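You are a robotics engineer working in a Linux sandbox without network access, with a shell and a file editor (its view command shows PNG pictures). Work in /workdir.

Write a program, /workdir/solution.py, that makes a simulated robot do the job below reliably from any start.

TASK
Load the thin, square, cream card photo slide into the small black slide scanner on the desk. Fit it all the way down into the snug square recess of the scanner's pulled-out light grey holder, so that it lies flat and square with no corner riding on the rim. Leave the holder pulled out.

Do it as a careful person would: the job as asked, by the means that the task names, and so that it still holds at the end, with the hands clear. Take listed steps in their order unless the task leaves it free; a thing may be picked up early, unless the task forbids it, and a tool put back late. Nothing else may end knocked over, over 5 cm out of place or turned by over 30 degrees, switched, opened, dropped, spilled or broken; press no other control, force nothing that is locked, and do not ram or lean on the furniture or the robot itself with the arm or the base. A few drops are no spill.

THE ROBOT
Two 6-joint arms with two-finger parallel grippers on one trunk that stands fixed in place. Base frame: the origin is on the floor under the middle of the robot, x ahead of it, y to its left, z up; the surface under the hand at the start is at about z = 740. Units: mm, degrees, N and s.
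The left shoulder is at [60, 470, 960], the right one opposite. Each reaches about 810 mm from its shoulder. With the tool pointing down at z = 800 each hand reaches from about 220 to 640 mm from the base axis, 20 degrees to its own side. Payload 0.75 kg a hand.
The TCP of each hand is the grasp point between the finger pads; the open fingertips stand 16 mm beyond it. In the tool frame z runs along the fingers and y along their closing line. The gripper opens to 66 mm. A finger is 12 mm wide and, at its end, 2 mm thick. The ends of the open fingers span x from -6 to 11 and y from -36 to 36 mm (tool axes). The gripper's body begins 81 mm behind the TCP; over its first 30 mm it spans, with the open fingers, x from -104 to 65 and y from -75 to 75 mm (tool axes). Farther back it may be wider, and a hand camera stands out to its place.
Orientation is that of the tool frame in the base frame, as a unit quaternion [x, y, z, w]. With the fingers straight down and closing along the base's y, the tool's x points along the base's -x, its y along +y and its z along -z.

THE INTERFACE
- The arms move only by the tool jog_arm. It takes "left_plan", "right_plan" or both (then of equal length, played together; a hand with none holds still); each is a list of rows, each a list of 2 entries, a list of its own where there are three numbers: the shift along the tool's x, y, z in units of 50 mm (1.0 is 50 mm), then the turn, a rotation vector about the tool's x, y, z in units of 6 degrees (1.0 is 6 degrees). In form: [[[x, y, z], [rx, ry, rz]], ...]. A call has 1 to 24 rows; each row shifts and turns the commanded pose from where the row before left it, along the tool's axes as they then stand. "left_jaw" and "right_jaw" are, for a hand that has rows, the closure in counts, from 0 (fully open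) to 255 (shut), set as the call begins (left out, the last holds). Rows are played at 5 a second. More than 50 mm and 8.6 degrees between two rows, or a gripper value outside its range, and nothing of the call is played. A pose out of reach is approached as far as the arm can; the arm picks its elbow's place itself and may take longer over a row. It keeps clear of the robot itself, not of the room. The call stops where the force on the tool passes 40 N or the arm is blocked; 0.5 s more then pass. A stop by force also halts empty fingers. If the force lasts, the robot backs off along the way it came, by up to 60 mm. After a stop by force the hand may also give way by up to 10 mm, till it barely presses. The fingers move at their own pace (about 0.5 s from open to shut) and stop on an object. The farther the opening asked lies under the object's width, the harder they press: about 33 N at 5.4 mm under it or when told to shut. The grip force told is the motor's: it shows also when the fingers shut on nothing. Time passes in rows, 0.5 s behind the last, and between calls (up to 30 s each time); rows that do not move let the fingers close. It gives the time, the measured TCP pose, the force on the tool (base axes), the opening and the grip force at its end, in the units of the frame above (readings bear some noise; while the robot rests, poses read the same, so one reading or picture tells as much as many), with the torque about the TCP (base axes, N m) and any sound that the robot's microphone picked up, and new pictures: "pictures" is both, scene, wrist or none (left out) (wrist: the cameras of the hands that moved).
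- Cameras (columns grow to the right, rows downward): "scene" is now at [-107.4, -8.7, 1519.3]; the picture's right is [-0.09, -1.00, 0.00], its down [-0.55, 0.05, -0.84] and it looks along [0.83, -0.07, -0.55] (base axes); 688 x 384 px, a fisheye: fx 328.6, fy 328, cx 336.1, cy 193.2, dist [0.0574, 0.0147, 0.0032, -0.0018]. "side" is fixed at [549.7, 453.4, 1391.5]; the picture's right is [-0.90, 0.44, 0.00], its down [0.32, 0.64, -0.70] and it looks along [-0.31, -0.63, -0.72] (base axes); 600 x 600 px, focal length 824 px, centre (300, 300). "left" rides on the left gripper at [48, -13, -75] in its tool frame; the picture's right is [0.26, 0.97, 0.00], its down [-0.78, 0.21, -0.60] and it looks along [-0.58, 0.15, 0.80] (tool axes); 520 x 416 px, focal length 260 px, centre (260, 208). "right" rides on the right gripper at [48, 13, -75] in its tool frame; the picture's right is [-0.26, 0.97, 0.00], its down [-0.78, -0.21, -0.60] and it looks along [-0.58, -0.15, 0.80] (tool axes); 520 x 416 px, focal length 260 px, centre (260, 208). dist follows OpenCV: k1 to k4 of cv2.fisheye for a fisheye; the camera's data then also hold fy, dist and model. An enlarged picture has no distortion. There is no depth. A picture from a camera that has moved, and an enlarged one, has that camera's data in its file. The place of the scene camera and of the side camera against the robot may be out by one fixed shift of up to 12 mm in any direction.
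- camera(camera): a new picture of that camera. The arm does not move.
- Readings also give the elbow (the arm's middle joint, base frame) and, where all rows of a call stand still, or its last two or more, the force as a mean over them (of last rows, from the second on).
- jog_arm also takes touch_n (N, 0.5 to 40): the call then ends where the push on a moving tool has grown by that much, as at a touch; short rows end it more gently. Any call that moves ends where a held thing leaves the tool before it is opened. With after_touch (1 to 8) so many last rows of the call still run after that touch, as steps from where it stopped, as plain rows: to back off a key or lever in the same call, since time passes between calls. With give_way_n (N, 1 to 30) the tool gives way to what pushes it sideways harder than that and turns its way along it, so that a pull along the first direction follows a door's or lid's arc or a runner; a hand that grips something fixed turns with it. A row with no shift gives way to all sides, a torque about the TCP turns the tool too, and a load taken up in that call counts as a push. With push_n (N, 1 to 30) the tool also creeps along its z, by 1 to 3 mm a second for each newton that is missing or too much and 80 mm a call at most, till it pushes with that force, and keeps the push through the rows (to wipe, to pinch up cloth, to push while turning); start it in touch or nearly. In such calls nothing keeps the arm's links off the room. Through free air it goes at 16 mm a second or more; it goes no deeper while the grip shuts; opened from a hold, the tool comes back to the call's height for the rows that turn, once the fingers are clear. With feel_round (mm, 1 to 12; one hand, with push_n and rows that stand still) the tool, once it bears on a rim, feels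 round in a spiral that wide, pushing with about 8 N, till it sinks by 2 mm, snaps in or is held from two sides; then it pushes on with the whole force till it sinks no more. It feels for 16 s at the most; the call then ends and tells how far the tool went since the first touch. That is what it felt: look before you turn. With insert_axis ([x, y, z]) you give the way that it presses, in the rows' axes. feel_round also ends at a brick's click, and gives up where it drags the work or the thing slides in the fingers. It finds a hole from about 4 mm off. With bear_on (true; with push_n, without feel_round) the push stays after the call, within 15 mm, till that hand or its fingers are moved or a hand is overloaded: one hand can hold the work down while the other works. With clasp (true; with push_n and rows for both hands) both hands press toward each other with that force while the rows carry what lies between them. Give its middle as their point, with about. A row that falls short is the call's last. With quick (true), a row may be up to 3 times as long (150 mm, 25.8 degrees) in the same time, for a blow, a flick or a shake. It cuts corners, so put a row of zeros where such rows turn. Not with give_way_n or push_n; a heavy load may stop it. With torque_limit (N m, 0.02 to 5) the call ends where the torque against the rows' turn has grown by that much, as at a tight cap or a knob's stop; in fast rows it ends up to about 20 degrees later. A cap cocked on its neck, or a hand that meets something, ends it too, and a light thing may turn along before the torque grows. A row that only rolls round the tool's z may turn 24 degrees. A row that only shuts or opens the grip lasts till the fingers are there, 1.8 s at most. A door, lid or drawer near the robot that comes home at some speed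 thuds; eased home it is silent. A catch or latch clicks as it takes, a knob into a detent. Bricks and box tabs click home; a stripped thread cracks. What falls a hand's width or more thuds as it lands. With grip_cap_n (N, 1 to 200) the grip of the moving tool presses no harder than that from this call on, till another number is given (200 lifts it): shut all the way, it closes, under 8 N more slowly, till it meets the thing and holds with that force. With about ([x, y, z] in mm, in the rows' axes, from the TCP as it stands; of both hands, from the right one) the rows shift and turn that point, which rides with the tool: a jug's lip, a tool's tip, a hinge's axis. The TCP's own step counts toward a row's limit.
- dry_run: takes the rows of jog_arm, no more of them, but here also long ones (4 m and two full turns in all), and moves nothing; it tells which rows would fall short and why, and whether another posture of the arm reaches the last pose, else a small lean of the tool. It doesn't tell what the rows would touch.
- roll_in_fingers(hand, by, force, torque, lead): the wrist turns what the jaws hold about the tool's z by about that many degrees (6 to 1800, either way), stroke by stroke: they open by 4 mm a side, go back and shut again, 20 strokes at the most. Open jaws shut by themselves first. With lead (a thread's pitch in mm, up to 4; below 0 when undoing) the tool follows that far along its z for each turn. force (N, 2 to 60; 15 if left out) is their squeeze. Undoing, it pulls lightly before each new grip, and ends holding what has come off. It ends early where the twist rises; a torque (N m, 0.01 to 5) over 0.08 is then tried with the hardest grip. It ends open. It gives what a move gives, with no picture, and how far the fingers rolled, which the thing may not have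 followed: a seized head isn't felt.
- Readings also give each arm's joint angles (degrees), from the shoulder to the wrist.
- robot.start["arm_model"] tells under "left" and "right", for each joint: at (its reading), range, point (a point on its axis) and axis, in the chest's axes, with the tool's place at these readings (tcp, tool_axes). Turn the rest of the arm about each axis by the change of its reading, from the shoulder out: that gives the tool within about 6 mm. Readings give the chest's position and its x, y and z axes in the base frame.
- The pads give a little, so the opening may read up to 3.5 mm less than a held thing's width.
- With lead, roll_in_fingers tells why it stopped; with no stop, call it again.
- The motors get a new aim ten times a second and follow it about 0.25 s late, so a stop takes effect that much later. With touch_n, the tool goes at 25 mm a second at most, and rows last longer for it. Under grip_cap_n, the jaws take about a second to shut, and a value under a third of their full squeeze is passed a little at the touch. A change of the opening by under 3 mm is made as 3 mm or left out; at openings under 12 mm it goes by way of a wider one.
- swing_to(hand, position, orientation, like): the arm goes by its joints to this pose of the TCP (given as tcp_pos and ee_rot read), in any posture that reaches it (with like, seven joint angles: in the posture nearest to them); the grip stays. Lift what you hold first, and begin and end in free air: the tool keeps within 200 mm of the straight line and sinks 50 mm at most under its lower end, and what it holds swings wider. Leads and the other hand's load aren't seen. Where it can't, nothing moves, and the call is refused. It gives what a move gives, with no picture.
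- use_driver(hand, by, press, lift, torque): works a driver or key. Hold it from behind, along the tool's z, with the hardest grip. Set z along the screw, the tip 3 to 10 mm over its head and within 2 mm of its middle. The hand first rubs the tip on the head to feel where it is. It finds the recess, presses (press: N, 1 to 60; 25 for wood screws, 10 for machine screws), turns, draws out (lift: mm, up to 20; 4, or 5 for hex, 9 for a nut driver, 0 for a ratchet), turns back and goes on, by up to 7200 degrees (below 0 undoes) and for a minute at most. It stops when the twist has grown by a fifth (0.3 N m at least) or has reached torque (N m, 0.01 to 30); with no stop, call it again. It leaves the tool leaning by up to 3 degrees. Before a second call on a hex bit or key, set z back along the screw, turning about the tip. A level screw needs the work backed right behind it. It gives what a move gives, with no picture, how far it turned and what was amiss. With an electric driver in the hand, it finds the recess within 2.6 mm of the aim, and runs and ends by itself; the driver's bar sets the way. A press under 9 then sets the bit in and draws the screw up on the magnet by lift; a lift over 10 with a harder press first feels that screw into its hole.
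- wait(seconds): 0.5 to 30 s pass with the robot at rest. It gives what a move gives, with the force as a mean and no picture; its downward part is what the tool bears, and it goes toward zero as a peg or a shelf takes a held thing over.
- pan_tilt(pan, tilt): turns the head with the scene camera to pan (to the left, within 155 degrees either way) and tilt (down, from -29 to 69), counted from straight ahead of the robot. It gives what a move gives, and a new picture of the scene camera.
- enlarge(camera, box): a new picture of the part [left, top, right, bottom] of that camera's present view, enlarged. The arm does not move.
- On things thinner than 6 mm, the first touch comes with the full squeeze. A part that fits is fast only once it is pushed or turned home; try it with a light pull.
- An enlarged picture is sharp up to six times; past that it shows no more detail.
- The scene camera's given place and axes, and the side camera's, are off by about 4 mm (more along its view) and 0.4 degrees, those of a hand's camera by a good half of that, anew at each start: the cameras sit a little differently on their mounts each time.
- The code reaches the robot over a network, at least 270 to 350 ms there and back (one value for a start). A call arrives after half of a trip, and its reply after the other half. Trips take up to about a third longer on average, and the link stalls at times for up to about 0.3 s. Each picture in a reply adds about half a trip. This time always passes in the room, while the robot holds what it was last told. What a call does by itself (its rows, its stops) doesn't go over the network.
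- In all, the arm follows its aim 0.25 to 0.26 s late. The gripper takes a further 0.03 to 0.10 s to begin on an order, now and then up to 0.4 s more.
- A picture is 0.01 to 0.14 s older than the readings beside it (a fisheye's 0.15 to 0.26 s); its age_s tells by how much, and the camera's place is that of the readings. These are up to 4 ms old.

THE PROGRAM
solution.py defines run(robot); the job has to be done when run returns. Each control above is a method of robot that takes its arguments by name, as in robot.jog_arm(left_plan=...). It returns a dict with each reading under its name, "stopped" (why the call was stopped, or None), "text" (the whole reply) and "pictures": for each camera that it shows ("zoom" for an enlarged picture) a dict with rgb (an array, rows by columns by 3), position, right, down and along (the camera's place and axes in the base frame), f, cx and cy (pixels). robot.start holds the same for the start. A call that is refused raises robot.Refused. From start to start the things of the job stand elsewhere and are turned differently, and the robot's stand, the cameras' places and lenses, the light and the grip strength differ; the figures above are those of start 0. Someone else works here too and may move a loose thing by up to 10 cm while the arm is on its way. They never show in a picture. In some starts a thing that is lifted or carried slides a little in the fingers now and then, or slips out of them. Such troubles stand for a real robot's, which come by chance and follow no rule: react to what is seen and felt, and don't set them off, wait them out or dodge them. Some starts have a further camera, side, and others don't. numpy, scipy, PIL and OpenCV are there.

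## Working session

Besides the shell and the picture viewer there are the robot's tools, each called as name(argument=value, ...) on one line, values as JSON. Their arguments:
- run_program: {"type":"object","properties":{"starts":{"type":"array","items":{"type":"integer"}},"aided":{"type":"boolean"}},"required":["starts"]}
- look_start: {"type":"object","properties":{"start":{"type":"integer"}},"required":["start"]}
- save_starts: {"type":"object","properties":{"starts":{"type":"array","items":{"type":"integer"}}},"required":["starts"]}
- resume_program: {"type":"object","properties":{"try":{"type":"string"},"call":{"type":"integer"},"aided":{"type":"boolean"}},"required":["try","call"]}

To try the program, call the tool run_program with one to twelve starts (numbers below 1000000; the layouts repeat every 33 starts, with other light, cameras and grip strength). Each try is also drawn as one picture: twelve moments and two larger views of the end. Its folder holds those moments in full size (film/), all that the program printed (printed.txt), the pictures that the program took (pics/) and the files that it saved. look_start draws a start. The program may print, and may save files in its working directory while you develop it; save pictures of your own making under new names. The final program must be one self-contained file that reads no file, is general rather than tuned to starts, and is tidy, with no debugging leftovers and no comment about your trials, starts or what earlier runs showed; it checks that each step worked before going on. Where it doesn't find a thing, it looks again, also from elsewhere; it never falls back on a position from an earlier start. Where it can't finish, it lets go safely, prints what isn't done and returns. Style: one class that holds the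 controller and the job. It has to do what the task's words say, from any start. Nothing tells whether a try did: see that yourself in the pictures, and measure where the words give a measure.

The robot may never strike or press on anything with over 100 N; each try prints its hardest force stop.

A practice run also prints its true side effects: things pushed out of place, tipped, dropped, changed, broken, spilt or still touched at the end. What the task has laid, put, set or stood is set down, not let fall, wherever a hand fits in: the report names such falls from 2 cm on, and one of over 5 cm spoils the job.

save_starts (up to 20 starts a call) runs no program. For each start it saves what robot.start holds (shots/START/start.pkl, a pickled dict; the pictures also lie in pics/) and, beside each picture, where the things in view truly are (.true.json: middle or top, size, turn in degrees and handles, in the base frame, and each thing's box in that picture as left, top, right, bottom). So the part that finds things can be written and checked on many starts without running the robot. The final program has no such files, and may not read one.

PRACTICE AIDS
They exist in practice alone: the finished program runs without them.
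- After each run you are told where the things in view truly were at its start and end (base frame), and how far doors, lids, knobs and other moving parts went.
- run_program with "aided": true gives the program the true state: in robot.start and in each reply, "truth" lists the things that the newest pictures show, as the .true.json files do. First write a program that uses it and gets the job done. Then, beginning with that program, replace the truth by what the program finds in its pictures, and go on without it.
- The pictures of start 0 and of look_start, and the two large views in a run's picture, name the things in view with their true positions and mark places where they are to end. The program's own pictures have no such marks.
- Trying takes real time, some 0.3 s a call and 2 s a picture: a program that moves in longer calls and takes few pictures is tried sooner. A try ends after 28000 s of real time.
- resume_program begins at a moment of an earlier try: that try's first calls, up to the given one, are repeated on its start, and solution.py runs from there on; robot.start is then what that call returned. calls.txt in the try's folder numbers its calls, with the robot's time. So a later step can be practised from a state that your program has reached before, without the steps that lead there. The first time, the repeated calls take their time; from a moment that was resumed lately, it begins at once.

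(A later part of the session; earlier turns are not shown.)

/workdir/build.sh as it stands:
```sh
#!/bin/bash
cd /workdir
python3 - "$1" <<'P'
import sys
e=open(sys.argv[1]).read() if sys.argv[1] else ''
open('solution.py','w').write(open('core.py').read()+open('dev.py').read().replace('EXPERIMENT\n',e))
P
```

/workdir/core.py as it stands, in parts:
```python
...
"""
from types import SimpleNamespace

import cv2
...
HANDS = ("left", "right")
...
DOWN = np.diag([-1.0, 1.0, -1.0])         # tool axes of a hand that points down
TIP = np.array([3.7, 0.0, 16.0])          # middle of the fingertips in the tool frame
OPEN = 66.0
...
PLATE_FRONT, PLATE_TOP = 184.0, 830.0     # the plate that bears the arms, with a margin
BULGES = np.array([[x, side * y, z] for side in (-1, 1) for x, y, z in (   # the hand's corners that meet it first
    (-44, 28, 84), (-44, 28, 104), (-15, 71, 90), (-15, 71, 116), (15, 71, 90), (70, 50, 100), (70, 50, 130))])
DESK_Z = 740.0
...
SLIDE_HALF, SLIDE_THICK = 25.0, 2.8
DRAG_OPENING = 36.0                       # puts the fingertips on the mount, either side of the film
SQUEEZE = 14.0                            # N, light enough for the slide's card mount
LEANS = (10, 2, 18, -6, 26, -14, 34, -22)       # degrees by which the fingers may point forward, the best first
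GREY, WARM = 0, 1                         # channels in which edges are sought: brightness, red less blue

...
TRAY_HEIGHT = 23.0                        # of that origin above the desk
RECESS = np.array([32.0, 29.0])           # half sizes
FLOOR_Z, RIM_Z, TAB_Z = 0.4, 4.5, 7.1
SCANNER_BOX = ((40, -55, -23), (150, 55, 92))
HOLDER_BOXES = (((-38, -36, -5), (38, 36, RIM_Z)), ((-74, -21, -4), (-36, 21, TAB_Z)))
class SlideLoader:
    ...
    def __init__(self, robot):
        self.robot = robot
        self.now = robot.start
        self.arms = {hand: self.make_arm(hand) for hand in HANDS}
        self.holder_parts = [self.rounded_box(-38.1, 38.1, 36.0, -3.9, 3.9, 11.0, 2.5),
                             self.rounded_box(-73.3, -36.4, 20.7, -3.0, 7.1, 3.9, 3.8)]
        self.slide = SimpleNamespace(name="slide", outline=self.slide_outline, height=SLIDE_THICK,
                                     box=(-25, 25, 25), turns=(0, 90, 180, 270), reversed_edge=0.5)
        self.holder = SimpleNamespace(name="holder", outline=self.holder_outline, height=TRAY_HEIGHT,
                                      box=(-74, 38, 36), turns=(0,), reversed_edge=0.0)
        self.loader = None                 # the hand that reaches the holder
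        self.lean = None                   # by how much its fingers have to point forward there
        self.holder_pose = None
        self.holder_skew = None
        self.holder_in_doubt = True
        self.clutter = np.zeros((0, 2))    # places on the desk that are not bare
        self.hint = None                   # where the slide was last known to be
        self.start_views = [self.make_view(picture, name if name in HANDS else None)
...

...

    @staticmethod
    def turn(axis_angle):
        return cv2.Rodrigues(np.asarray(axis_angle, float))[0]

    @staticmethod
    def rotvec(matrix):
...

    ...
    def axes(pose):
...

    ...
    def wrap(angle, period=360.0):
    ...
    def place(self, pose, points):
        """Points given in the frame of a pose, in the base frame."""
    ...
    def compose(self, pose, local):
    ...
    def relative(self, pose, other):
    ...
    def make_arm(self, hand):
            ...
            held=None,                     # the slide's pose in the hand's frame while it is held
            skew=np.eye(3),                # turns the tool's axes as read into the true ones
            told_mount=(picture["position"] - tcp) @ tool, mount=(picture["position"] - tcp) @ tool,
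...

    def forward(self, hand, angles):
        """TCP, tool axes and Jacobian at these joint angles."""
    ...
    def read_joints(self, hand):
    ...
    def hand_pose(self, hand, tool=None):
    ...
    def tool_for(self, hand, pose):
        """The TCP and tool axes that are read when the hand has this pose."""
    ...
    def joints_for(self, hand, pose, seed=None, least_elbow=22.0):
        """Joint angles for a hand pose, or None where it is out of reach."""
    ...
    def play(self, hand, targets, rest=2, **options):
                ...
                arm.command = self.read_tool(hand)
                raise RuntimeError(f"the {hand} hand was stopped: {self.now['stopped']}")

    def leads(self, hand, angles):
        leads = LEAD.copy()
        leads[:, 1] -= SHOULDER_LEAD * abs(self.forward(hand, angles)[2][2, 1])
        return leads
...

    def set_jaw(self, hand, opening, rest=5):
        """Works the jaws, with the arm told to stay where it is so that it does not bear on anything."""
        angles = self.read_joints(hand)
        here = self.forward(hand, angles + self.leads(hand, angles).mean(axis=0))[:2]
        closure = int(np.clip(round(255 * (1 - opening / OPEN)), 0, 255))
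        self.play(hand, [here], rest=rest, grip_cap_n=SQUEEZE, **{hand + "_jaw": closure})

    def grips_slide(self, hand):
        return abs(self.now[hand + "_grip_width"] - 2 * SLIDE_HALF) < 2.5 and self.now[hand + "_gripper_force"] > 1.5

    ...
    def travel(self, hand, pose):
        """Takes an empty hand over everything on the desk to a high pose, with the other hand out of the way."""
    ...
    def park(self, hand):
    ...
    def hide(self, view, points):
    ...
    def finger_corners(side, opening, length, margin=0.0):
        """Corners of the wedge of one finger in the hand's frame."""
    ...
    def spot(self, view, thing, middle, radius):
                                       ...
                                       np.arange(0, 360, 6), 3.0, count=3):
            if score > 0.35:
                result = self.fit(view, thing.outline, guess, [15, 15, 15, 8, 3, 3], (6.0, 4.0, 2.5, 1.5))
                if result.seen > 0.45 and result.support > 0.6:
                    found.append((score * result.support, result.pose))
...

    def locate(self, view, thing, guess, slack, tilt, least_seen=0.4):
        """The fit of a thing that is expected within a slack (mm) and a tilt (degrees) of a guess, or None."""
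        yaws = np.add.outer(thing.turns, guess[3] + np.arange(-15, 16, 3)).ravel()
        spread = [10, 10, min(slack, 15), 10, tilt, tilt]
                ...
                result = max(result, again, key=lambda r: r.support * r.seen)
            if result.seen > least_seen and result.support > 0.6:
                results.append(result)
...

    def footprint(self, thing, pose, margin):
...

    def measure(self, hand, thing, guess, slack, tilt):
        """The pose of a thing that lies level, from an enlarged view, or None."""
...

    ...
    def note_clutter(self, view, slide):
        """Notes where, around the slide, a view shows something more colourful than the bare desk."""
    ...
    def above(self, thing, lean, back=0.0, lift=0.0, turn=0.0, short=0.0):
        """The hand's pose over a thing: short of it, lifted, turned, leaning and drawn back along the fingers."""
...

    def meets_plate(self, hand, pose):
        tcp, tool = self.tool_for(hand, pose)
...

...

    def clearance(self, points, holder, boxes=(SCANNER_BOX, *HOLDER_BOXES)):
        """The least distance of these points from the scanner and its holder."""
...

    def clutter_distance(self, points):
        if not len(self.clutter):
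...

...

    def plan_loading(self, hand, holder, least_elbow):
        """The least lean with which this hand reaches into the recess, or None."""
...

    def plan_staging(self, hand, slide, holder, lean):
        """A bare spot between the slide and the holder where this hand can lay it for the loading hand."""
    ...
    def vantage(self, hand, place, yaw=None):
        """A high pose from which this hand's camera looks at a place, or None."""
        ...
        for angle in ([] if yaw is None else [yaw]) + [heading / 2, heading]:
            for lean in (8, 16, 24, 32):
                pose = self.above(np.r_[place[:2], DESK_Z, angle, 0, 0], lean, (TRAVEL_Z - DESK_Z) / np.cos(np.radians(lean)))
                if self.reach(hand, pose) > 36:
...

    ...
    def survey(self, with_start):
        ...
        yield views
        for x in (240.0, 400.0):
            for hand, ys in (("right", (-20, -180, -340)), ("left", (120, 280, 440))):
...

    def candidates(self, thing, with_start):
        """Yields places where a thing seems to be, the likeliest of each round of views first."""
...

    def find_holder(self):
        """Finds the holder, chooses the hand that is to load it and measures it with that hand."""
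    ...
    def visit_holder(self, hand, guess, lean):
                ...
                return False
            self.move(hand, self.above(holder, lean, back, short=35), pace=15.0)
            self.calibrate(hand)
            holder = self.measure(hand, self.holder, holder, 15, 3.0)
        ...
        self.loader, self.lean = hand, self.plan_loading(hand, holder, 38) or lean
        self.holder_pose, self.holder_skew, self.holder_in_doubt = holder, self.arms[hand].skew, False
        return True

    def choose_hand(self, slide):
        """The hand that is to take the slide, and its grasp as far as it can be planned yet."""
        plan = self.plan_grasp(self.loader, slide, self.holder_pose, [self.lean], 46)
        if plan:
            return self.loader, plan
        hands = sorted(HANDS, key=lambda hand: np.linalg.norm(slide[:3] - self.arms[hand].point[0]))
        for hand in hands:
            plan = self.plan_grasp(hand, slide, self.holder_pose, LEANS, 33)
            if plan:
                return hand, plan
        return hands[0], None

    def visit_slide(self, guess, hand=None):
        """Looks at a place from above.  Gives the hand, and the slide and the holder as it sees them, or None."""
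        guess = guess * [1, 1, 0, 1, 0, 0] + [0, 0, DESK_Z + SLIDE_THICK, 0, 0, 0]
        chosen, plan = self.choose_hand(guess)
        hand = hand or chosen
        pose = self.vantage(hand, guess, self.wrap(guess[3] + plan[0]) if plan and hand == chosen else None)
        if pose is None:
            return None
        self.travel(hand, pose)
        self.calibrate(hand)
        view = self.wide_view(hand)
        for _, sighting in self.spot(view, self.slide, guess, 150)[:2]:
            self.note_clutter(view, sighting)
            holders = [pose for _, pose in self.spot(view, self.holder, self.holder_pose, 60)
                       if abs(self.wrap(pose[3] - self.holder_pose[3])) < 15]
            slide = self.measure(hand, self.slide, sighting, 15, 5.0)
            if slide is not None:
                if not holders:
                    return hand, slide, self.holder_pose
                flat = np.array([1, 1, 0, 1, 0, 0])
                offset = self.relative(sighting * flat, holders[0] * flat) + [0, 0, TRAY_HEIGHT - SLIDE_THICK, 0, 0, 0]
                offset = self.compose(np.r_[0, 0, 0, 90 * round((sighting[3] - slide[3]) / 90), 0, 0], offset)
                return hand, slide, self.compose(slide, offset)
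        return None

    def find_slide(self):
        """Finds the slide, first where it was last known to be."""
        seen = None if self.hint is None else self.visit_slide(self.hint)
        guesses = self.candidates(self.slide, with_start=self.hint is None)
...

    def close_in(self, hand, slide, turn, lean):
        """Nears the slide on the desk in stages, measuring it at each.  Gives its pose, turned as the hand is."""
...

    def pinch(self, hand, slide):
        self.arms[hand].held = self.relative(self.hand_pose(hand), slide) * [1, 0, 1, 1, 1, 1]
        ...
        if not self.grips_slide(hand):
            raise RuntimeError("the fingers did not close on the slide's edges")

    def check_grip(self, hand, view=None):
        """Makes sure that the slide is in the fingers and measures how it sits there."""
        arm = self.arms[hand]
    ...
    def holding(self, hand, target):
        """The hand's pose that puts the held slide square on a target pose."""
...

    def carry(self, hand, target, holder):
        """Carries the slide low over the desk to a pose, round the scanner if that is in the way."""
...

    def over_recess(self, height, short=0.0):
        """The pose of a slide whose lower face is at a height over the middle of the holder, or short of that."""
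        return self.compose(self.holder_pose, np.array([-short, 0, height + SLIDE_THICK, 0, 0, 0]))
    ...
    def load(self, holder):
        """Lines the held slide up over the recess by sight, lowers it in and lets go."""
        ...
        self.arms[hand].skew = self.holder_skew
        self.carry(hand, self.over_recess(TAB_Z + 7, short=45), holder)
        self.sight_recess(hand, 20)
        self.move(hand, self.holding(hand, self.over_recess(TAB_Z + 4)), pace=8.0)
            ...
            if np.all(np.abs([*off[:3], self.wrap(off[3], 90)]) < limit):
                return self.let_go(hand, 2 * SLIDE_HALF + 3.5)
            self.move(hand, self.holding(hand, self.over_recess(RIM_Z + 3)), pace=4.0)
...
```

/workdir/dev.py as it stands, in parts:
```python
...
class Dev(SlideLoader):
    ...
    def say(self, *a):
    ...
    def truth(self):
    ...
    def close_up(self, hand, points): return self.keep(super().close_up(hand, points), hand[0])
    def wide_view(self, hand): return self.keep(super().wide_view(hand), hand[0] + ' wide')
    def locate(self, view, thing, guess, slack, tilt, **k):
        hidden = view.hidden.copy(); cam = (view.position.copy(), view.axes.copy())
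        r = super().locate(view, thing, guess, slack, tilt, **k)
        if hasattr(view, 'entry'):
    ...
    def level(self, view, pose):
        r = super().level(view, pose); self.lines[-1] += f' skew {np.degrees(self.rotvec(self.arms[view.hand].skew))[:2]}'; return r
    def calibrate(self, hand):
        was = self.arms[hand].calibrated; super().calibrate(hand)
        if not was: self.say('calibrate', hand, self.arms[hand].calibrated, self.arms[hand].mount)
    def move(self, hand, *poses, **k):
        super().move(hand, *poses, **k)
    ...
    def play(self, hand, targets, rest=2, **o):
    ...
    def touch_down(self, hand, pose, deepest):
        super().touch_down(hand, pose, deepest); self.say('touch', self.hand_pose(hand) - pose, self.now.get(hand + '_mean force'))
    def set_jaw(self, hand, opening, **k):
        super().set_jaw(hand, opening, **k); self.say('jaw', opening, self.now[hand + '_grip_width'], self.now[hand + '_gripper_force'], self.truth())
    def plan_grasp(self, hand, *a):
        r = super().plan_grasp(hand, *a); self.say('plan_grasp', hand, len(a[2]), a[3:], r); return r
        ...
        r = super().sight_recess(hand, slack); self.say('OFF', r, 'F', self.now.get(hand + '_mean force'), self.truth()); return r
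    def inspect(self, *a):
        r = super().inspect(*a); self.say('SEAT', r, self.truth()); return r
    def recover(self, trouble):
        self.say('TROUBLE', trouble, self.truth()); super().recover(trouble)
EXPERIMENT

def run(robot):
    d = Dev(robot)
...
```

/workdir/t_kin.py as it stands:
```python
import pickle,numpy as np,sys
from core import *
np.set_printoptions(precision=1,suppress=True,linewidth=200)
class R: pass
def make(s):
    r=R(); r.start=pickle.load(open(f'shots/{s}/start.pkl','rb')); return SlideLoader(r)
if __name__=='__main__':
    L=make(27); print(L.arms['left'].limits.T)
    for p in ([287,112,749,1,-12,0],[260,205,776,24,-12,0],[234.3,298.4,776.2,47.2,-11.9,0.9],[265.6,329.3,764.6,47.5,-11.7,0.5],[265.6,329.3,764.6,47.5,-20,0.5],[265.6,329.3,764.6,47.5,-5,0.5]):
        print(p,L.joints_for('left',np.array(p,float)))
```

```bash
cd /workdir && cp core.py core_v1.py && python3 - <<'P'
import re
s=open('core.py').read()
def sub(old,new,count=1):
    global s
    assert s.count(old)>=1,old
    if count==1: assert s.count(old)==1,old
    s=s.replace(old,new)
def between(a,b,new):
    global s
    i=s.index(a); j=s.index(b,i); s=s[:i]+new+s[j:]

sub('''DRAG_OPENING = 36.0                       # puts the fingertips on the mount, either side of the film
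''','''MOUNT_SPOTS = [(x, y) for x in (-17, 0, 17) for y in (-18, 18)]     # where a fingertip may rest, off the film
''')
sub('''GREY, WARM = 0, 1 ''','''MOST_STEPS = 16
GREY, WARM = 0, 1 ''')
sub('''        self.loader = None   ''','''        self.hull = np.vstack([self.finger_points(OPEN), BULGES])
        self.troubled = False              # whether the last action went wrong
        self.loader = None   ''')
sub('''        self.holder_skew = None
''','''        self.holder_out = None             # its pose as it was found, pulled out
        self.holder_skew = None
''')
sub('''box=(-25, 25, 25), turns=(0, 90, 180, 270), reversed_edge=0.5)''','''box=(-25, 25, 25), turns=(0, 90, 180, 270), reversed_edge=0.5, least_colour=0.3)''')
sub('''box=(-74, 38, 36), turns=(0,), reversed_edge=0.0)''','''box=(-74, 38, 36), turns=(0,), reversed_edge=0.0, least_colour=0.0)''')
sub('''            skew=np.eye(3),   ''','''            bare_spot=None,                # where that slide can be laid down if something goes wrong
            skew=np.eye(3),   ''')
sub('''                raise RuntimeError(f"the {hand} hand was stopped: {self.now['stopped']}")
''','''                raise RuntimeError(f"the {hand} hand was stopped: {self.now['stopped']}")
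            if any("out of reach" in key for key in self.now):
                arm.command = self.resting_command(hand)
                raise RuntimeError(f"the {hand} hand fell short")
''')
sub('''    def move(self, hand, *poses''','''    def resting_command(self, hand):
        """The commanded tool pose under which the arm stays where it is without bearing on anything."""
        angles = self.read_joints(hand)
        return self.forward(hand, angles + self.leads(hand, angles).mean(axis=0))[:2]

    def move(self, hand, *poses''')
between('    def set_jaw(','    def grips_slide','''    def set_jaw(self, hand, opening, rest=5):
        closure = int(np.clip(round(255 * (1 - opening / OPEN)), 0, 255))
        self.play(hand, [self.resting_command(hand)], rest=rest, grip_cap_n=SQUEEZE, **{hand + "_jaw": closure})

''')
sub('''    @staticmethod
    def project(view, points):''','''    def hide_holder(self, view, holder):
        """Marks the part of a view in which the holder covers the desk."""
        for low, high in HOLDER_BOXES:
            corners = self.place(holder, list(product(*zip(np.subtract(low, 2), np.add(high, 2)))))
            if np.all((corners - view.position) @ view.axes[:, 2] > 30):
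                self.hide(view, corners)

    @staticmethod
    def project(view, points):''')
sub('from types import SimpleNamespace\n','from itertools import product\nfrom types import SimpleNamespace\n')
sub('if result.seen > 0.45 and result.support > 0.6:','if result.seen > 0.35 and result.support > 0.6:')
sub('if score > 0.35:','if score > 0.3:')
sub('''    def locate(self, view, thing, guess, slack, tilt, least_seen=0.4):
        """The fit of a thing that is expected within a slack (mm) and a tilt (degrees) of a guess, or None."""
        yaws = np.add.outer(thing.turns, guess[3] + np.arange(-15, 16, 3)).ravel()''','''    def locate(self, view, thing, guess, slack, tilt, twist=15, least_seen=0.3):
        """The fit of a thing expected within a slack (mm), a tilt and a twist (degrees) of a guess, or None."""
        yaws = np.add.outer(thing.turns, guess[3] + np.arange(-twist, twist + 1, 3)).ravel()''')
sub('if result.seen > least_seen and result.support > 0.6:','if result.seen > least_seen and result.support > 0.6 and result.by_channel[WARM] >= thing.least_colour:')
between('    def measure(','    def calibrate','''    def measure(self, hand, thing, guess, slack, tilt, below=None):
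        """The pose of a thing that lies level, perhaps partly below the holder, from an enlarged view; or None."""
        view = self.close_up(hand, self.footprint(thing, guess, slack))
        if below is not None:
            self.hide_holder(view, below)
        result = self.locate(view, thing, guess, slack, tilt)
        return None if result is None else self.level(view, result.pose)

''')

between('    def meets_plate(','    def clearance(','''    def meets_robot(self, hand, pose):
        """Whether the hand would meet the plate that bears the arms, or the foot of its own arm."""
        tcp, tool = self.tool_for(hand, pose)
        x, _, z = np.vstack([self.place(pose, self.hull), tcp + (self.hull @ DOWN + TIP) @ tool.T]).T
        return np.min(x + 2.5 * np.maximum(z - PLATE_TOP, 0)) < PLATE_FRONT or self.stretch(hand, pose) < 190

    def stretch(self, hand, pose):
        return np.linalg.norm(pose[:2] - self.arms[hand].point[0][:2])

    def reach(self, hand, *poses):
        """How far the elbow stays bent at the worst of these poses; 0 if one is out of reach."""
        if any(self.meets_robot(hand, pose) for pose in poses):
            return 0.0
        angles = [self.joints_for(hand, pose) for pose in poses]
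        return min(0.0 if a is None or abs(a[5]) > 160 else a[2] for a in angles)

    def stand_off(self, hand, pose, most):
        """The pose drawn back from the scanner by as much, up to a most (mm), as this hand can do."""
        for short in np.linspace(most, 0, 5):
            drawn_back = pose - np.r_[short * self.axes(self.holder_pose)[:, 0], 0, 0, 0]
            if self.reach(hand, drawn_back):
                break
        return drawn_back

    def finger_points(self, opening):
        return np.vstack([np.linspace(*self.finger_corners(side, opening, 80.0).reshape(2, 4, 3), 17).reshape(-1, 3)
                          for side in (-1, 1)])

    def hand_points(self, opening, backs=(0,)):
        """Points on the parts of the hand that could meet something, in its frame, as it is drawn back by these."""
        plates = [np.mgrid[x0:x1:10j, -half:half:12j, z:z:1j].reshape(3, -1).T
                  for x0, x1, half, z in ((-30, 35, 75, 92), (30, 108, 35, 97), (-62, -30, 28, 78))]
        points = np.vstack([self.finger_points(opening), *plates])
        return np.vstack([points + [0, 0, back] for back in backs])

''')
between('    def plan_grasp(','    def plan_loading(','''    def best_approaches(self, hand, slide, holder, choices, opening, least_room, least_elbow):
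        """Yields those choices (cost, aim, lean) by which this hand gets its fingertips to the slide, the best first.

        An aim is the pose, in the slide's frame, at which the fingertips are to arrive.
        """
        backs = (0, 10, 20, 35, 50, 75, 100)
        body = self.hand_points(opening, backs)
        boxes = [SCANNER_BOX] if self.off_the_desk(slide) else [SCANNER_BOX, *HOLDER_BOXES]
        options = []
        for cost, aim, lean in choices:
            pose = self.above(self.compose(slide, aim), lean, lift=-SLIDE_THICK)
            points = self.place(pose, body)
            room = min(self.clearance(points, holder, boxes), self.clutter_distance(points[body[:, 2] < 6]))
            if room > least_room and abs(pose[3]) < 100:
                options.append((cost + abs(pose[3]) / 45 + max(0, 22 - room) / 3, pose, aim, lean))
        reachable = []
        for cost, pose, aim, lean in sorted(options, key=lambda option: option[0]):
            poses = [self.above(pose, 0, back) for back in backs]
            if len(reachable) < 12 and not any(self.meets_robot(hand, pose) for pose in poses):
                elbow = self.reach(hand, *poses[::3])
                cramped = any(self.meets_robot(hand, pose - [8, 0, 0, 0, 0, 0]) for pose in poses)
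                if elbow > least_elbow:
                    reachable.append((cost + max(0, 55 - elbow) / 6 + 2 * cramped, aim, lean))
        return [option[1:] for option in sorted(reachable, key=lambda option: option[0])]

    def plan_grasp(self, hand, slide, holder, leans, least_elbow, opening=OPEN):
        """The best aim and lean with which this hand can pinch the slide and lift it straight up, or None."""
        face = self.place(slide, np.mgrid[-25:25:11j, -25:25:11j, 0:1].reshape(3, -1).T) * [1, 1, 0] + [0, 0, holder[2]]
        if not self.off_the_desk(slide) and self.clearance(face, holder) < 8:
            return None
        choices = [(abs(lean - leans[0]) / 8, np.array([0, 0, 0, turn, 0, 0.0]), lean)
                   for turn in self.slide.turns for lean in leans]
        return next(iter(self.best_approaches(hand, slide, holder, choices, opening, 7, least_elbow)), None)

    def plan_drag(self, hand, slide, holder):
        """An aim and a lean for this hand's shut fingertips and a shift that takes the slide into the open, or None."""
        def freedom(shift):
            spot = slide + shift
            return min(self.clearance(spot[:3], holder), self.clutter_distance(spot), spot[0] - PLATE_FRONT,
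                       720 - self.stretch(hand, spot))

        ways = [np.array([np.cos(angle), np.sin(angle), 0, 0, 0, 0]) for angle in np.radians(np.arange(0, 360, 20))]
        shifts = sorted((60 * way for way in ways), key=lambda shift: -freedom(shift) - freedom(shift / 2))[:3]
        body = self.hand_points(0.0)
        for shift in shifts:
            ahead = shift[:3] @ self.axes(slide) / 60
            choices = [(abs(lean - LEANS[0]) / 8 - (x * ahead[0] + y * ahead[1]) / 12,
                        np.array([x, y, 0, yaw - slide[3], 0, 0]), lean)
                       for x, y in MOUNT_SPOTS for yaw in (0, 40, -40, 80, -80) for lean in LEANS]
            for aim, lean in self.best_approaches(hand, slide, holder, choices, 0.0, 3, 24):
                path = self.above(self.compose(slide, aim), lean) + np.outer([0, 0.3, 0.6, 1], shift)
                room = [self.clearance(self.place(pose, body), holder) for pose in path]
                if min(room) > min(room[0] - 1, 15) and self.reach(hand, *path[1:]) > 24:
                    return aim, lean, shift
        return None

''')
sub('''    def clutter_distance(self''','''    @staticmethod
    def off_the_desk(slide):
        return slide[2] > DESK_Z + 17

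    def clutter_distance(self''')
sub('''            for lean in (8, 16, 24, 32):
''','''            for lean in np.interp(place[0], [190, 240], [-24, 8]) + np.arange(0, 25, 8):    # keeps the plate out of the view
''')
between('        for x in (240.0, 400.0):','    def candidates(','''        for x, lean in ((300.0, -22.0), (320.0, 0.0), (450.0, 8.0)):
            for hand, ys in (("left", (120, 280, 440)), ("right", (-20, -180, -340))):
                for y in ys:
                    pose = np.array([x, y, 940.0, 0, -lean, 0])
                    if self.reach(hand, pose) > 25:
                        self.travel(hand, pose)
                        yield [self.wide_view(hand)]

''')
sub('''            self.move(hand, self.above(holder, lean, back, short=35), pace=15.0)
''','''            self.holder_pose = holder
            self.move(hand, self.stand_off(hand, self.above(holder, lean, back), 35), pace=15.0)
''')
sub('''self.holder_pose, self.holder_skew, self.holder_in_doubt = holder, self.arms[hand].skew, False
''','''self.holder_pose, self.holder_skew, self.holder_in_doubt = holder, self.arms[hand].skew, False
        if self.holder_out is None or np.abs(self.relative(self.holder_out, holder)[[1, 3]]).max() > 10:
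            self.holder_out = holder
''')
between('    def choose_hand(','    def find_slide(','''    def choose_hand(self, slide):
        """The hand that is to deal with the slide, and its yaw for that as far as it can be planned yet."""
        hands = sorted(HANDS, key=lambda hand: self.stretch(hand, slide))
        for hand, leans, least_elbow in [(self.loader, [self.lean], 46)] + [(hand, LEANS, 33) for hand in hands]:
            plan = self.plan_grasp(hand, slide, self.holder_pose, leans, least_elbow)
            if plan:
                return hand, self.compose(slide, plan[0])[3]
        for hand in hands:
            plan = self.plan_drag(hand, slide, self.holder_pose)
            if plan:
                return hand, self.compose(slide, plan[0])[3]
        return hands[0], None

    def visit_slide(self, guess):
        """Looks at a place from above.  Gives the hand, and the slide and the holder as it sees them, or None."""
        flat = np.array([1, 1, 0, 1, 0, 0])
        guess = guess * flat + [0, 0, DESK_Z + SLIDE_THICK, 0, 0, 0]
        hand, yaw = self.choose_hand(guess)
        pose = self.vantage(hand, guess, yaw)
        if pose is None:
            return None
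        self.travel(hand, pose)
        self.calibrate(hand)
        view = self.wide_view(hand)
        holder = next((pose for _, pose in self.spot(view, self.holder, self.holder_pose, 60)
                       if abs(self.wrap(pose[3] - self.holder_pose[3])) < 15), None)
        if holder is not None:
            self.hide_holder(view, holder)
        for _, sighting in self.spot(view, self.slide, guess, 150)[:2]:
            self.note_clutter(view, sighting)
            slide = self.measure(hand, self.slide, sighting, 15, 5.0, below=holder)
            if slide is not None:
                if holder is None:
                    return hand, slide, self.holder_pose
                offset = self.relative(sighting * flat, holder * flat) + [0, 0, TRAY_HEIGHT - SLIDE_THICK, 0, 0, 0]
                offset = self.compose(np.r_[0, 0, 0, 90 * round((sighting[3] - slide[3]) / 90), 0, 0], offset)
                return hand, slide, self.compose(slide, offset)
        return None

''')
between('    def close_in(','    def pinch(','''    def close_in(self, hand, slide, holder, aim, lean):
        """Nears an aim on the slide in stages, measuring the slide at each.  Gives the aim in the base frame."""
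        beside = self.relative(slide, holder)
        high = self.above(self.compose(slide, aim), lean, 100)
        high[2] = self.hand_pose(hand)[2]
        way = [high] if self.reach(hand, high) > 25 else []
        for back, slack, tilt in ((95, 20, 3.0), (45, 12, 1.5), (16, 12, 1.5)):
            self.move(hand, *way, self.above(self.compose(slide, aim), lean, back, -SLIDE_THICK), pace=min(25.0, back / 2))
            self.calibrate(hand)
            way, seen = [], self.measure(hand, self.slide, slide, slack, tilt, below=self.compose(slide, beside))
            if seen is None:
                raise RuntimeError("the slide is no longer where it was")
            self.hint = slide = seen + [0, 0, 0, 90 * round((slide[3] - seen[3]) / 90), 0, 0]
        return self.compose(slide, aim)

    def pick(self, hand, slide, lean):
        """Sets the fingertips down on the desk beside the slide, pinches its edges and lifts it."""
        if not self.arms[hand].calibrated:
            raise RuntimeError(f"the {hand} fingertips could not be made out")
        self.touch_down(hand, self.above(slide, lean, lift=-1.0), 6.0)
        self.arms[hand].bare_spot = slide
        self.pinch(hand, slide)

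''')
sub('''            raise RuntimeError("the fingers did not close on the slide's edges")
''','''            raise RuntimeError("the fingers did not close on the slide's edges")
        self.move(hand, self.hand_pose(hand) + [0, 0, 8, 0, 0, 0], pace=5.0)
        self.check_grip(hand)
''')
between('    def carry(','    def over_recess(','''    def carry(self, hand, end, holder):
        """Carries the slide low over the desk to a pose of the hand, round the scanner if that is in the way."""
        start = self.hand_pose(hand)
        start[2] = max(start[2], end[2])
        body = np.vstack([self.hand_points(2 * SLIDE_HALF), self.footprint(self.slide, self.arms[hand].held, 0)])
        for detour in (0, 40, -40, 80, -80, 120):
            middle = (start + end) / 2 - np.r_[self.axes(holder)[:, 0] * detour, 0, 0, 0]
            middle[2] = start[2]
            path = np.vstack([np.linspace(start, middle, 8), np.linspace(middle, end, 8)[1:]])
            rooms = [([self.clearance(self.place(pose, body), holder, boxes) for pose in path], wanted)
                     for boxes, wanted in (([SCANNER_BOX], 15), (HOLDER_BOXES, 2))]
            if all(min(room) >= min(wanted, room[0] - 1, room[-1] - 1) for room, wanted in rooms) and self.reach(hand, *path[5::3]):
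                return self.move(hand, start, middle, end, pace=16.0)
        raise RuntimeError("there is no clear way for the slide")

    def set_down(self, hand, spot, holder):
        """Lays the held slide on a spot of the desk."""
        self.carry(hand, self.holding(hand, spot + [0, 0, 20, 0, 0, 0]), holder)
        self.check_grip(hand)
        self.touch_down(hand, self.holding(hand, spot + [0, 0, 2, 0, 0, 0]), 20.0)
        self.let_go(hand)

    def let_go(self, hand):
        """Opens the fingers by no more than fits into the recess, lifts them off and only then opens them fully."""
        arm = self.arms[hand]
        self.hint = self.compose(self.hand_pose(hand), arm.held)
        self.set_jaw(hand, max(2 * SLIDE_HALF, self.now[hand + "_grip_width"]) + 3.5)
        arm.held = None
        self.lift_off(hand)

    def lift_off(self, hand):
        self.move(hand, self.hand_pose(hand) + [0, 0, 22, 0, 0, 0], pace=5.0)
        self.set_jaw(hand, OPEN)

    def drag(self, hand, slide, holder, aim, lean, shift):
        """Rests the shut fingertips on the slide's mount and draws it over the desk by a shift."""
        self.set_jaw(hand, 0, rest=7)
        self.touch_down(hand, self.above(self.close_in(hand, slide, holder, aim, lean), lean, lift=1.5), 6.0)
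        self.hint = self.hint + shift
        self.move(hand, self.hand_pose(hand) + shift - [0, 0, 4, 0, 0, 0], pace=4.0, leeway=20.0)
        self.lift_off(hand)

''')
sub('''    def over_recess(self, height, short=0.0):
        """The pose of a slide whose lower face is at a height over the middle of the holder, or short of that."""''','''    def over_recess(self, height, short=0.0):
        """The pose of a slide whose lower face is at a height over the middle of the holder, or short of that."""''')
sub('''        self.carry(hand, self.over_recess(TAB_Z + 7, short=45), holder)
''','''        self.carry(hand, self.stand_off(hand, self.holding(hand, self.over_recess(TAB_Z + 7)), 45), holder)
''')
sub('return self.let_go(hand, 2 * SLIDE_HALF + 3.5)','return self.let_go(hand)')
between('    def inspect(','def run(robot)','''    def sight_seat(self, pose, guesses):
        """Moves the loading hand to a pose and looks for the slide on the holder.  Gives its pose there, or None."""
        self.move(self.loader, pose, pace=15.0)
        view = self.close_up(self.loader, self.footprint(self.holder, self.holder_pose, 25))
        slide = next(filter(None, (self.locate(view, self.slide, *guess) for guess in guesses)), None)
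        if slide is None or self.relative(self.holder_pose, slide.pose)[2] < -6:
            return None
        self.hide(view, self.footprint(self.slide, slide.pose, 1.5))
        holder = self.locate(view, self.holder, self.holder_pose, 15, 0.7, least_seen=0.15)
        if holder is None:
            self.holder_in_doubt = True
            raise RuntimeError("the holder is not where it was")
        self.holder_pose = self.level(view, holder.pose)
        seat = self.relative(holder.pose, slide.pose)
        self.hint = self.compose(self.holder_pose, seat)
        return self.compose(seat, np.array([0, 0, 0, -90.0 * round(seat[3] / 90), 0, 0]))

    def inspect(self):
        """The slide's pose in the holder's frame if it lies on the holder, else None."""
        hand = self.loader
        self.arms[hand].skew = self.holder_skew
        pose = self.stand_off(hand, self.above(self.holder_pose, self.lean, 40), 30)
        if np.linalg.norm(self.hand_pose(hand)[:3] - pose[:3]) > 60:
            self.travel(hand, self.above(self.holder_pose, self.lean + 3, back=150, short=25))
        return self.sight_seat(pose, [(self.over_recess(FLOOR_Z), 12, 3.0), (self.over_recess(RIM_Z, 10), 35, 8.0, 45),
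                                      (self.over_recess(TAB_Z, 50), 35, 8.0, 45)])

    def is_seated(self, seat):
        corners = np.abs(self.footprint(self.slide, seat, 0)[:, :2])
        return (np.all(corners < RECESS + [0.0, 1.0]) and seat[2] < FLOOR_Z + SLIDE_THICK + 1.8
                and np.all(np.abs(seat[3:]) < [4.0, 3.5, 2.5]))

    def take_off(self, seat):
        """Takes a slide that lies askew on the holder and lays it on the desk."""
        hand = self.loader
        opening = np.interp(np.abs(seat[:2]).max(), [3.0, 10.0], [2 * SLIDE_HALF + 3.5, 2 * SLIDE_HALF + 9])
        plan = self.plan_grasp(hand, self.compose(self.holder_pose, seat), self.holder_pose,
                               self.lean + np.arange(0, 25, 6), 26, opening)
        if plan is None:
            raise RuntimeError("the slide cannot be pinched where it lies on the holder")
        aim, lean = plan
        spot = self.plan_staging(hand, self.holder_pose, self.holder_pose, lean)
        self.set_jaw(hand, opening)
        for back in (25, 10):
            slide = self.compose(self.compose(self.holder_pose, seat), aim)
            seat = self.sight_seat(self.above(slide, lean, back), [(slide, 8, 3.0)])
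            if seat is None:
                raise RuntimeError("the slide is no longer where it was")
            seat = self.compose(seat, np.array([0, 0, 0, 90.0 * round((self.relative(self.holder_pose, slide)[3] - aim[3] - seat[3]) / 90), 0, 0]))
        slide = self.compose(self.compose(self.holder_pose, seat), aim)
        higher = np.clip(-self.axes(slide)[2, 0] * -150, -10, 10)
        self.move(hand, self.above(slide, lean, lift=-SLIDE_THICK - 0.5, short=-higher), pace=3.0)
        self.arms[hand].bare_spot = spot
        self.pinch(hand, slide)
        self.move(hand, self.hand_pose(hand) + [0, 0, 6, 0, 0, 0], pace=5.0)
        self.set_down(hand, spot, self.holder_pose)

    def pull_out(self, distance):
        """Draws the holder back out by its tab."""
        hand = self.loader
        grip, drawn = (self.above(self.holder_pose, self.lean, short=57 + more) for more in (0, distance))
        if not self.reach(hand, grip, drawn):
            raise RuntimeError("the holder's tab is out of reach")
        self.move(hand, grip + [0, 0, 30, 0, 0, 0], grip, pace=8.0)
        self.set_jaw(hand, 0, rest=7)
        self.move(hand, self.hand_pose(hand) + drawn - grip, pace=3.0)
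        self.set_jaw(hand, OPEN)
        self.lift_off(hand)

    # ------------------------------------------------------------------ the job

    def fetch(self):
        """Finds the slide and loads it or, where that cannot be done in one go, brings it to a better place."""
        hand, slide, holder = self.find_slide()
        self.hint = slide
        plan = self.plan_grasp(hand, slide, holder, [self.lean], 38) if hand == self.loader else None
        if plan:
            self.pick(hand, self.close_in(hand, slide, holder, *plan), self.lean)
            return self.load(holder)
        plan = self.plan_grasp(hand, slide, holder, LEANS, 28)
        if plan:
            spot = self.plan_staging(hand, slide, holder, plan[1])
            slide = self.close_in(hand, slide, holder, *plan)
            self.pick(hand, slide, plan[1])
            return self.set_down(hand, np.r_[spot[:2], slide[2], spot[3:]], holder)
        plan = self.plan_drag(hand, slide, holder)
        if plan is None:
            raise RuntimeError("the fingers cannot get at the slide")
        return self.drag(hand, slide, holder, *plan)

    def step(self):
        """Takes the job one step on from what is seen now; tells whether it is done."""
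        if self.holder_in_doubt:
            self.find_holder()
        near = self.hint is not None and self.clearance(self.hint[:3], self.holder_pose, HOLDER_BOXES) < 45
        seat = self.inspect() if near and self.off_the_desk(self.hint) else None
        pushed_in = self.relative(self.holder_out, self.holder_pose)[0]
        if pushed_in > 6:
            self.pull_out(pushed_in)
        elif seat is None:
            self.fetch()
        elif not self.is_seated(seat):
            self.take_off(seat)
        else:
            return True
        return False

    def free_hand(self, hand):
        """Gets a hand empty, open and out of the way.  A slide that it still holds is laid down."""
        arm = self.arms[hand]
        if arm.held is not None and self.grips_slide(hand):
            spot, arm.bare_spot = arm.bare_spot, None
            if spot is None:
                self.touch_down(hand, self.hand_pose(hand), 60.0)
            else:
                self.set_down(hand, spot, self.holder_pose)
        if arm.held is not None:
            self.let_go(hand)
        self.park(hand)
        if self.now[hand + "_grip_width"] < OPEN - 2:
            self.set_jaw(hand, OPEN)

    def withdraw(self):
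        for hand in sorted(HANDS, key=lambda hand: self.arms[hand].parked):
            self.free_hand(hand)
        return True

    def attempt(self, action):
        """Runs an action and tells whether it came to a good end.  After trouble the hands are first withdrawn."""
        try:
            self.troubled = self.troubled and not self.withdraw()
            return action()
        except (RuntimeError, ValueError, cv2.error, self.robot.Refused) as trouble:
            print("Trouble:", trouble)
            self.troubled = True
            return False

    def work(self):
        done = any(self.attempt(self.step) for _ in range(MOST_STEPS))
        clear = any(self.attempt(self.withdraw) for _ in range(4))
        print("The slide lies in the recess." if done else "Not done: the slide is not seated in the pulled-out holder.")
        if not clear:
            print("Not done: the hands could not be withdrawn.")


''')
open('core.py','w').write(s)

d=open('dev.py').read()
d=d.replace("""    def locate(self, view, thing, guess, slack, tilt, **k):
        hidden = view.hidden.copy(); cam = (view.position.copy(), view.axes.copy())
        r = super().locate(view, thing, guess, slack, tilt, **k)""","""    def locate(self, view, thing, guess, slack, tilt, twist=15, **k):
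        hidden = view.hidden.copy(); cam = (view.position.copy(), view.axes.copy()); k['twist'] = twist
        r = super().locate(view, thing, guess, slack, tilt, **k)""")
d=d.replace("""    def inspect(self, *a):
        r = super().inspect(*a); self.say('SEAT', r, self.truth()); return r
    def recover(self, trouble):
        self.say('TROUBLE', trouble, self.truth()); super().recover(trouble)
""","""    def sight_seat(self, *a):
        r = super().sight_seat(*a); self.say('SEAT', r, 'pushed %.1f' % self.relative(self.holder_out, self.holder_pose)[0], self.truth()); return r
    def plan_drag(self, hand, *a):
        r = super().plan_drag(hand, *a); self.say('plan_drag', hand, r); return r
    def check_grip(self, hand, *a):
        super().check_grip(hand, *a); self.say('HELD', self.arms[hand].held)
    def attempt(self, action):
        def logged():
            try: return action()
            except Exception as e:
                self.say('TROUBLE', repr(e)[:150], [f.name for f in traceback.extract_tb(e.__traceback__)][1:], self.truth()); raise
        return super().attempt(logged)
    def free_hand(self, hand):
        try: super().free_hand(hand)
        except Exception as e:
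            self.say('TROUBLE in free_hand', repr(e)[:150], [f.name for f in traceback.extract_tb(e.__traceback__)][1:], self.truth()); raise
    def drag(self, *a): self.say('DRAG', a[0], *a[3:]); super().drag(*a)
    def take_off(self, *a): self.say('TAKEOFF', *a); super().take_off(*a)
    def pull_out(self, *a): self.say('PULL', *a); super().pull_out(*a)
    def set_down(self, hand, spot, holder): self.say('SETDOWN', hand, spot); super().set_down(hand, spot, holder)
""")
open('dev.py','w').write(d)
P
./build.sh && cat > t_plan.py <<'P'
from t_kin import *
import time
L=make(5); L.loader='left'; L.lean=12
for holder,slide in (([480,50,763,0,0,0],[418,-3,742.8,84,0,0]),([480,50,763,0,0,0],[422,93,742.8,-98,0,0]),([480,50,763,0,0,0],[435,15,742.8,46,0,0]),([480,50,763,0,0,0],[480,10,742.8,20,0,0]),([480,50,763,0,0,0],[495,95,742.8,10,0,0]),([480,50,763,0,0,0],[400,50,742.8,10,0,0]),([269,339,763,45,0,0],[187,89,742.8,-91,0,0]),([269,339,763,45,0,0],[228,45,742.8,89,0,0]),([480,50,763,0,0,0],[680,-100,742.8,30,0,0]),([480,50,763,0,0,0],[570,-30,742.8,30,0,0]),([480,50,763,0,0,0],[343,-118,742.8,30,0,0])):
    holder,slide=np.array(holder,float),np.array(slide,float); L.holder_pose=holder
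    print(slide[:4])
    for hand in HANDS:
        t=time.time(); g=L.plan_grasp(hand,slide,holder,LEANS,28); t1=time.time(); d=L.plan_drag(hand,slide,holder)
        print('  ',hand,g and (round(L.compose(slide,g[0])[3]),g[1]),d and (L.compose(slide,d[0])[[0,1,3]],d[1],d[2][:2]),f'{t1-t:.1f} {time.time()-t1:.1f}')
P
python3 t_plan.py
```

```text
[418.   -3.  742.8  84. ]
   left None (array([398.3, -18. , -40. ]), 10, array([-30., -52.])) 0.0 1.1
   right None (array([398.3, -18. ,   0. ]), 10, array([-30., -52.])) 0.0 0.9
[422.   93.  742.8 -98. ]
   left None (array([406.5, 112.3,   0. ]), 10, array([-30.,  52.])) 0.0 0.7
   right None (array([406.5, 112.3,  40. ]), 34, array([-56.4,  20.5])) 0.0 6.7
[435.   15.  742.8  46. ]
   left None (array([436.1,  -9.7,   0. ]), 26, array([-30., -52.])) 0.0 2.2
   right None (array([436.1,  -9.7,  40. ]), 26, array([-30., -52.])) 0.0 0.8
[480.   10.  742.8  20. ]
   left None None 0.0 3.4
   right None (array([470.2, -12.7,  40. ]), 34, array([-10.4, -59.1])) 0.0 0.5
[495.   95.  742.8  10. ]
   left None (array([475.1, 109.8, -40. ]), 34, array([-30.,  52.])) 0.0 0.5
   right None None 0.0 4.2
[400.   50.  742.8  10. ]
   left None (array([380.1,  64.8,   0. ]), 10, array([-60.,   0.])) 0.0 0.6
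   right None (array([386.4,  29.3,   0. ]), 18, array([-60.,   0.])) 0.0 1.0
[187.   89.  742.8 -91. ]
   left None (array([205.3, 105.7,   0. ]), -22, array([60.,  0.])) 0.1 0.9
   right None (array([204.7,  71.7,   0. ]), -14, array([ 56.4, -20.5])) 0.1 3.5
[228.   45.  742.8  89. ]
   left (-1, -6) (array([246.3,  61.7,   0. ]), 2, array([60.,  0.])) 0.1 0.9
   right (-1, -6) (array([246. ,  44.7,   0. ]), 2, array([60.,  0.])) 0.1 1.0
[ 680.  -100.   742.8   30. ]
   left None None 1.0 50.5
   right None None 1.0 52.3
[570.  -30.  742.8  30. ]
   left None None 0.0 6.5
   right None (array([564.3, -54.1,  40. ]), 34, array([-10.4, -59.1])) 0.0 1.2
[ 343.  -118.   742.8   30. ]
   left (-60, 26) (array([348.7, -93.9, -40. ]), 26, array([-30.,  52.])) 1.7 9.8
   right (30, 10) (array([ 366.7, -125.1,    0. ]), 10, array([ 30., -52.])) 0.4 1.8
```

```bash
cd /workdir && python3 - <<'P'
s=open('core.py').read()
def sub(old,new):
    global s
    assert s.count(old)==1,old
    s=s.replace(old,new)
sub('''        tcp, tool = self.tool_for(hand, pose)
        if seed is None:
''','''        tcp, tool = self.tool_for(hand, pose)
        _, shoulder, elbow, _, wrist, _ = arm.point
        if (np.linalg.norm(tcp + tool @ arm.tool.T @ (wrist - arm.tcp) - shoulder)
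                > np.linalg.norm(elbow - shoulder) + np.linalg.norm(wrist - elbow)):
            return None
        if seed is None:
''')
sub('LEANS = (10, 2, 18, -6, 26, -14, 34, -22)       #','LEANS = (10, 2, 18, -6, 26, -14, 34, -22, 41)   #')
sub('''        angles = [self.joints_for(hand, pose) for pose in poses]
        return min(0.0 if a is None or abs(a[5]) > 160 else a[2] for a in angles)
''','''        elbows = []
        for pose in poses:
            angles = self.joints_for(hand, pose)
            if angles is None or abs(angles[5]) > 160:
                return 0.0
            elbows.append(angles[2])
        return min(elbows)
''')
sub('''            if len(reachable) < 12 and not any(self.meets_robot(hand, pose) for pose in poses):
                elbow = self.reach(hand, *poses[::3])
                cramped = any(self.meets_robot(hand, pose - [8, 0, 0, 0, 0, 0]) for pose in poses)
                if elbow > least_elbow:
                    reachable.append((cost + max(0, 55 - elbow) / 6 + 2 * cramped, aim, lean))
''','''            elbow = self.reach(hand, *poses)
            if elbow > least_elbow:
                cramped = any(self.meets_robot(hand, pose - [8, 0, 0, 0, 0, 0]) for pose in poses)
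                reachable.append((cost + max(0, 55 - elbow) / 6 + 2 * cramped, aim, lean))
            if len(reachable) == 10:
                break
''')
sub('''            poses = [self.above(pose, 0, back) for back in backs]
''','''            poses = pose + np.outer(backs, np.r_[self.axes(pose)[:, 2], 0, 0, 0])
''')
sub('''        if any(self.meets_robot(hand, pose) for pose in poses):
            return 0.0
        elbows = []
        for pose in poses:
            angles = self.joints_for(hand, pose)
''','''        elbows = []
        for pose in poses:
            angles = None if self.meets_robot(hand, pose) else self.joints_for(hand, pose)
''')
open('core.py','w').write(s)
P
python3 t_plan.py | tail -12; python3 - <<'P'
import json,glob,numpy as np
out=[]
for s in range(33):
    T={}
    for f in glob.glob(f'/workdir/shots/{s}/pics/*.true.json')+glob.glob(f'/workdir/shots/{s}/*.true.json'):
        j=json.load(open(f)); j=j if isinstance(j,list) else j.get('things',j.get('truth'))
        for t in j: T[t['name']]=t
    c=T['beach slide']['centre']; w=T['slide scanner holder well']; w=w.get('centre') or w.get('top')
    out.append(f"{s}:({c[0]:.0f},{c[1]:.0f}) r{np.hypot(c[0]-60,c[1]+470):.0f} w({w[0]:.0f},{w[1]:.0f})")
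print('  '.join(out))
P
```

```text
[228.   45.  742.8  89. ]
   left (-1, -6) (array([246.3,  61.7,   0. ]), 2, array([60.,  0.])) 0.2 0.8
   right (-1, -6) (array([246. ,  44.7,   0. ]), 2, array([60.,  0.])) 0.2 0.8
[ 680.  -100.   742.8   30. ]
   left None None 0.1 1.5
   right None (array([ 674.3, -124.1,   40. ]), 41, array([-46. , -38.6])) 0.1 0.6
[570.  -30.  742.8  30. ]
   left None None 0.0 1.4
   right None (array([564.3, -54.1,  40. ]), 41, array([-10.4, -59.1])) 0.0 1.0
[ 343.  -118.   742.8   30. ]
   left (-60, 26) (array([348.7, -93.9, -40. ]), 26, array([-30.,  52.])) 0.2 0.9
   right (30, 10) (array([ 366.7, -125.1,    0. ]), 10, array([ 30., -52.])) 0.4 0.9
0:(343,-118) r452 w(480,100)  1:(461,-54) r578 w(480,100)  2:(233,-129) r382 w(380,100)  3:(323,-167) r401 w(480,100)  4:(340,-150) r425 w(430,50)  5:(413,-6) r583 w(480,50)  6:(392,-122) r481 w(480,50)  7:(460,-125) r528 w(430,100)  8:(286,-56) r472 w(430,100)  9:(238,-220) r307 w(430,50)  10:(327,-97) r459 w(430,100)  11:(280,22) r539 w(430,100)  12:(264,-21) r493 w(430,50)  13:(473,-81) r567 w(480,100)  14:(402,-23) r563 w(430,50)  15:(358,-208) r397 w(430,50)  16:(355,-39) r522 w(430,50)  17:(256,57) r562 w(269,339)  18:(287,-208) r347 w(430,50)  19:(455,-200) r478 w(430,50)  20:(291,-119) r420 w(430,100)  21:(443,-92) r538 w(430,50)  22:(435,-272) r424 w(430,50)  23:(509,-175) r537 w(430,50)  24:(430,-36) r570 w(480,50)  25:(558,-131) r602 w(480,50)  26:(416,-76) r531 w(430,50)  27:(229,51) r548 w(269,339)  28:(304,-133) r416 w(430,50)  29:(384,-10) r563 w(530,50)  30:(392,-176) r443 w(430,50)  31:(583,-224) r578 w(430,50)  32:(401,-162) r460 w(430,50)
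```

```bash
cd /workdir && ./build.sh && cat > sumr.sh <<'E'
#!/bin/bash
# sumr.sh NNN : events of each run of a batch
for d in runs/$1_start*; do echo "== $d"; grep -E 'TROUBLE|DRAG|TAKEOFF|PULL|SEAT|SETDOWN|Traceback' $d/trace.txt | sed -E "s/ +/ /g; s/\[ /[/g; s/\.0([],)])/\1/g; s/RuntimeError//; s/'//g; s/the commanded pose is now the measured one//" | cut -c1-${2:-200} | head -${3:-14}; done
E
chmod +x sumr.sh
```

```text
(no output)
```

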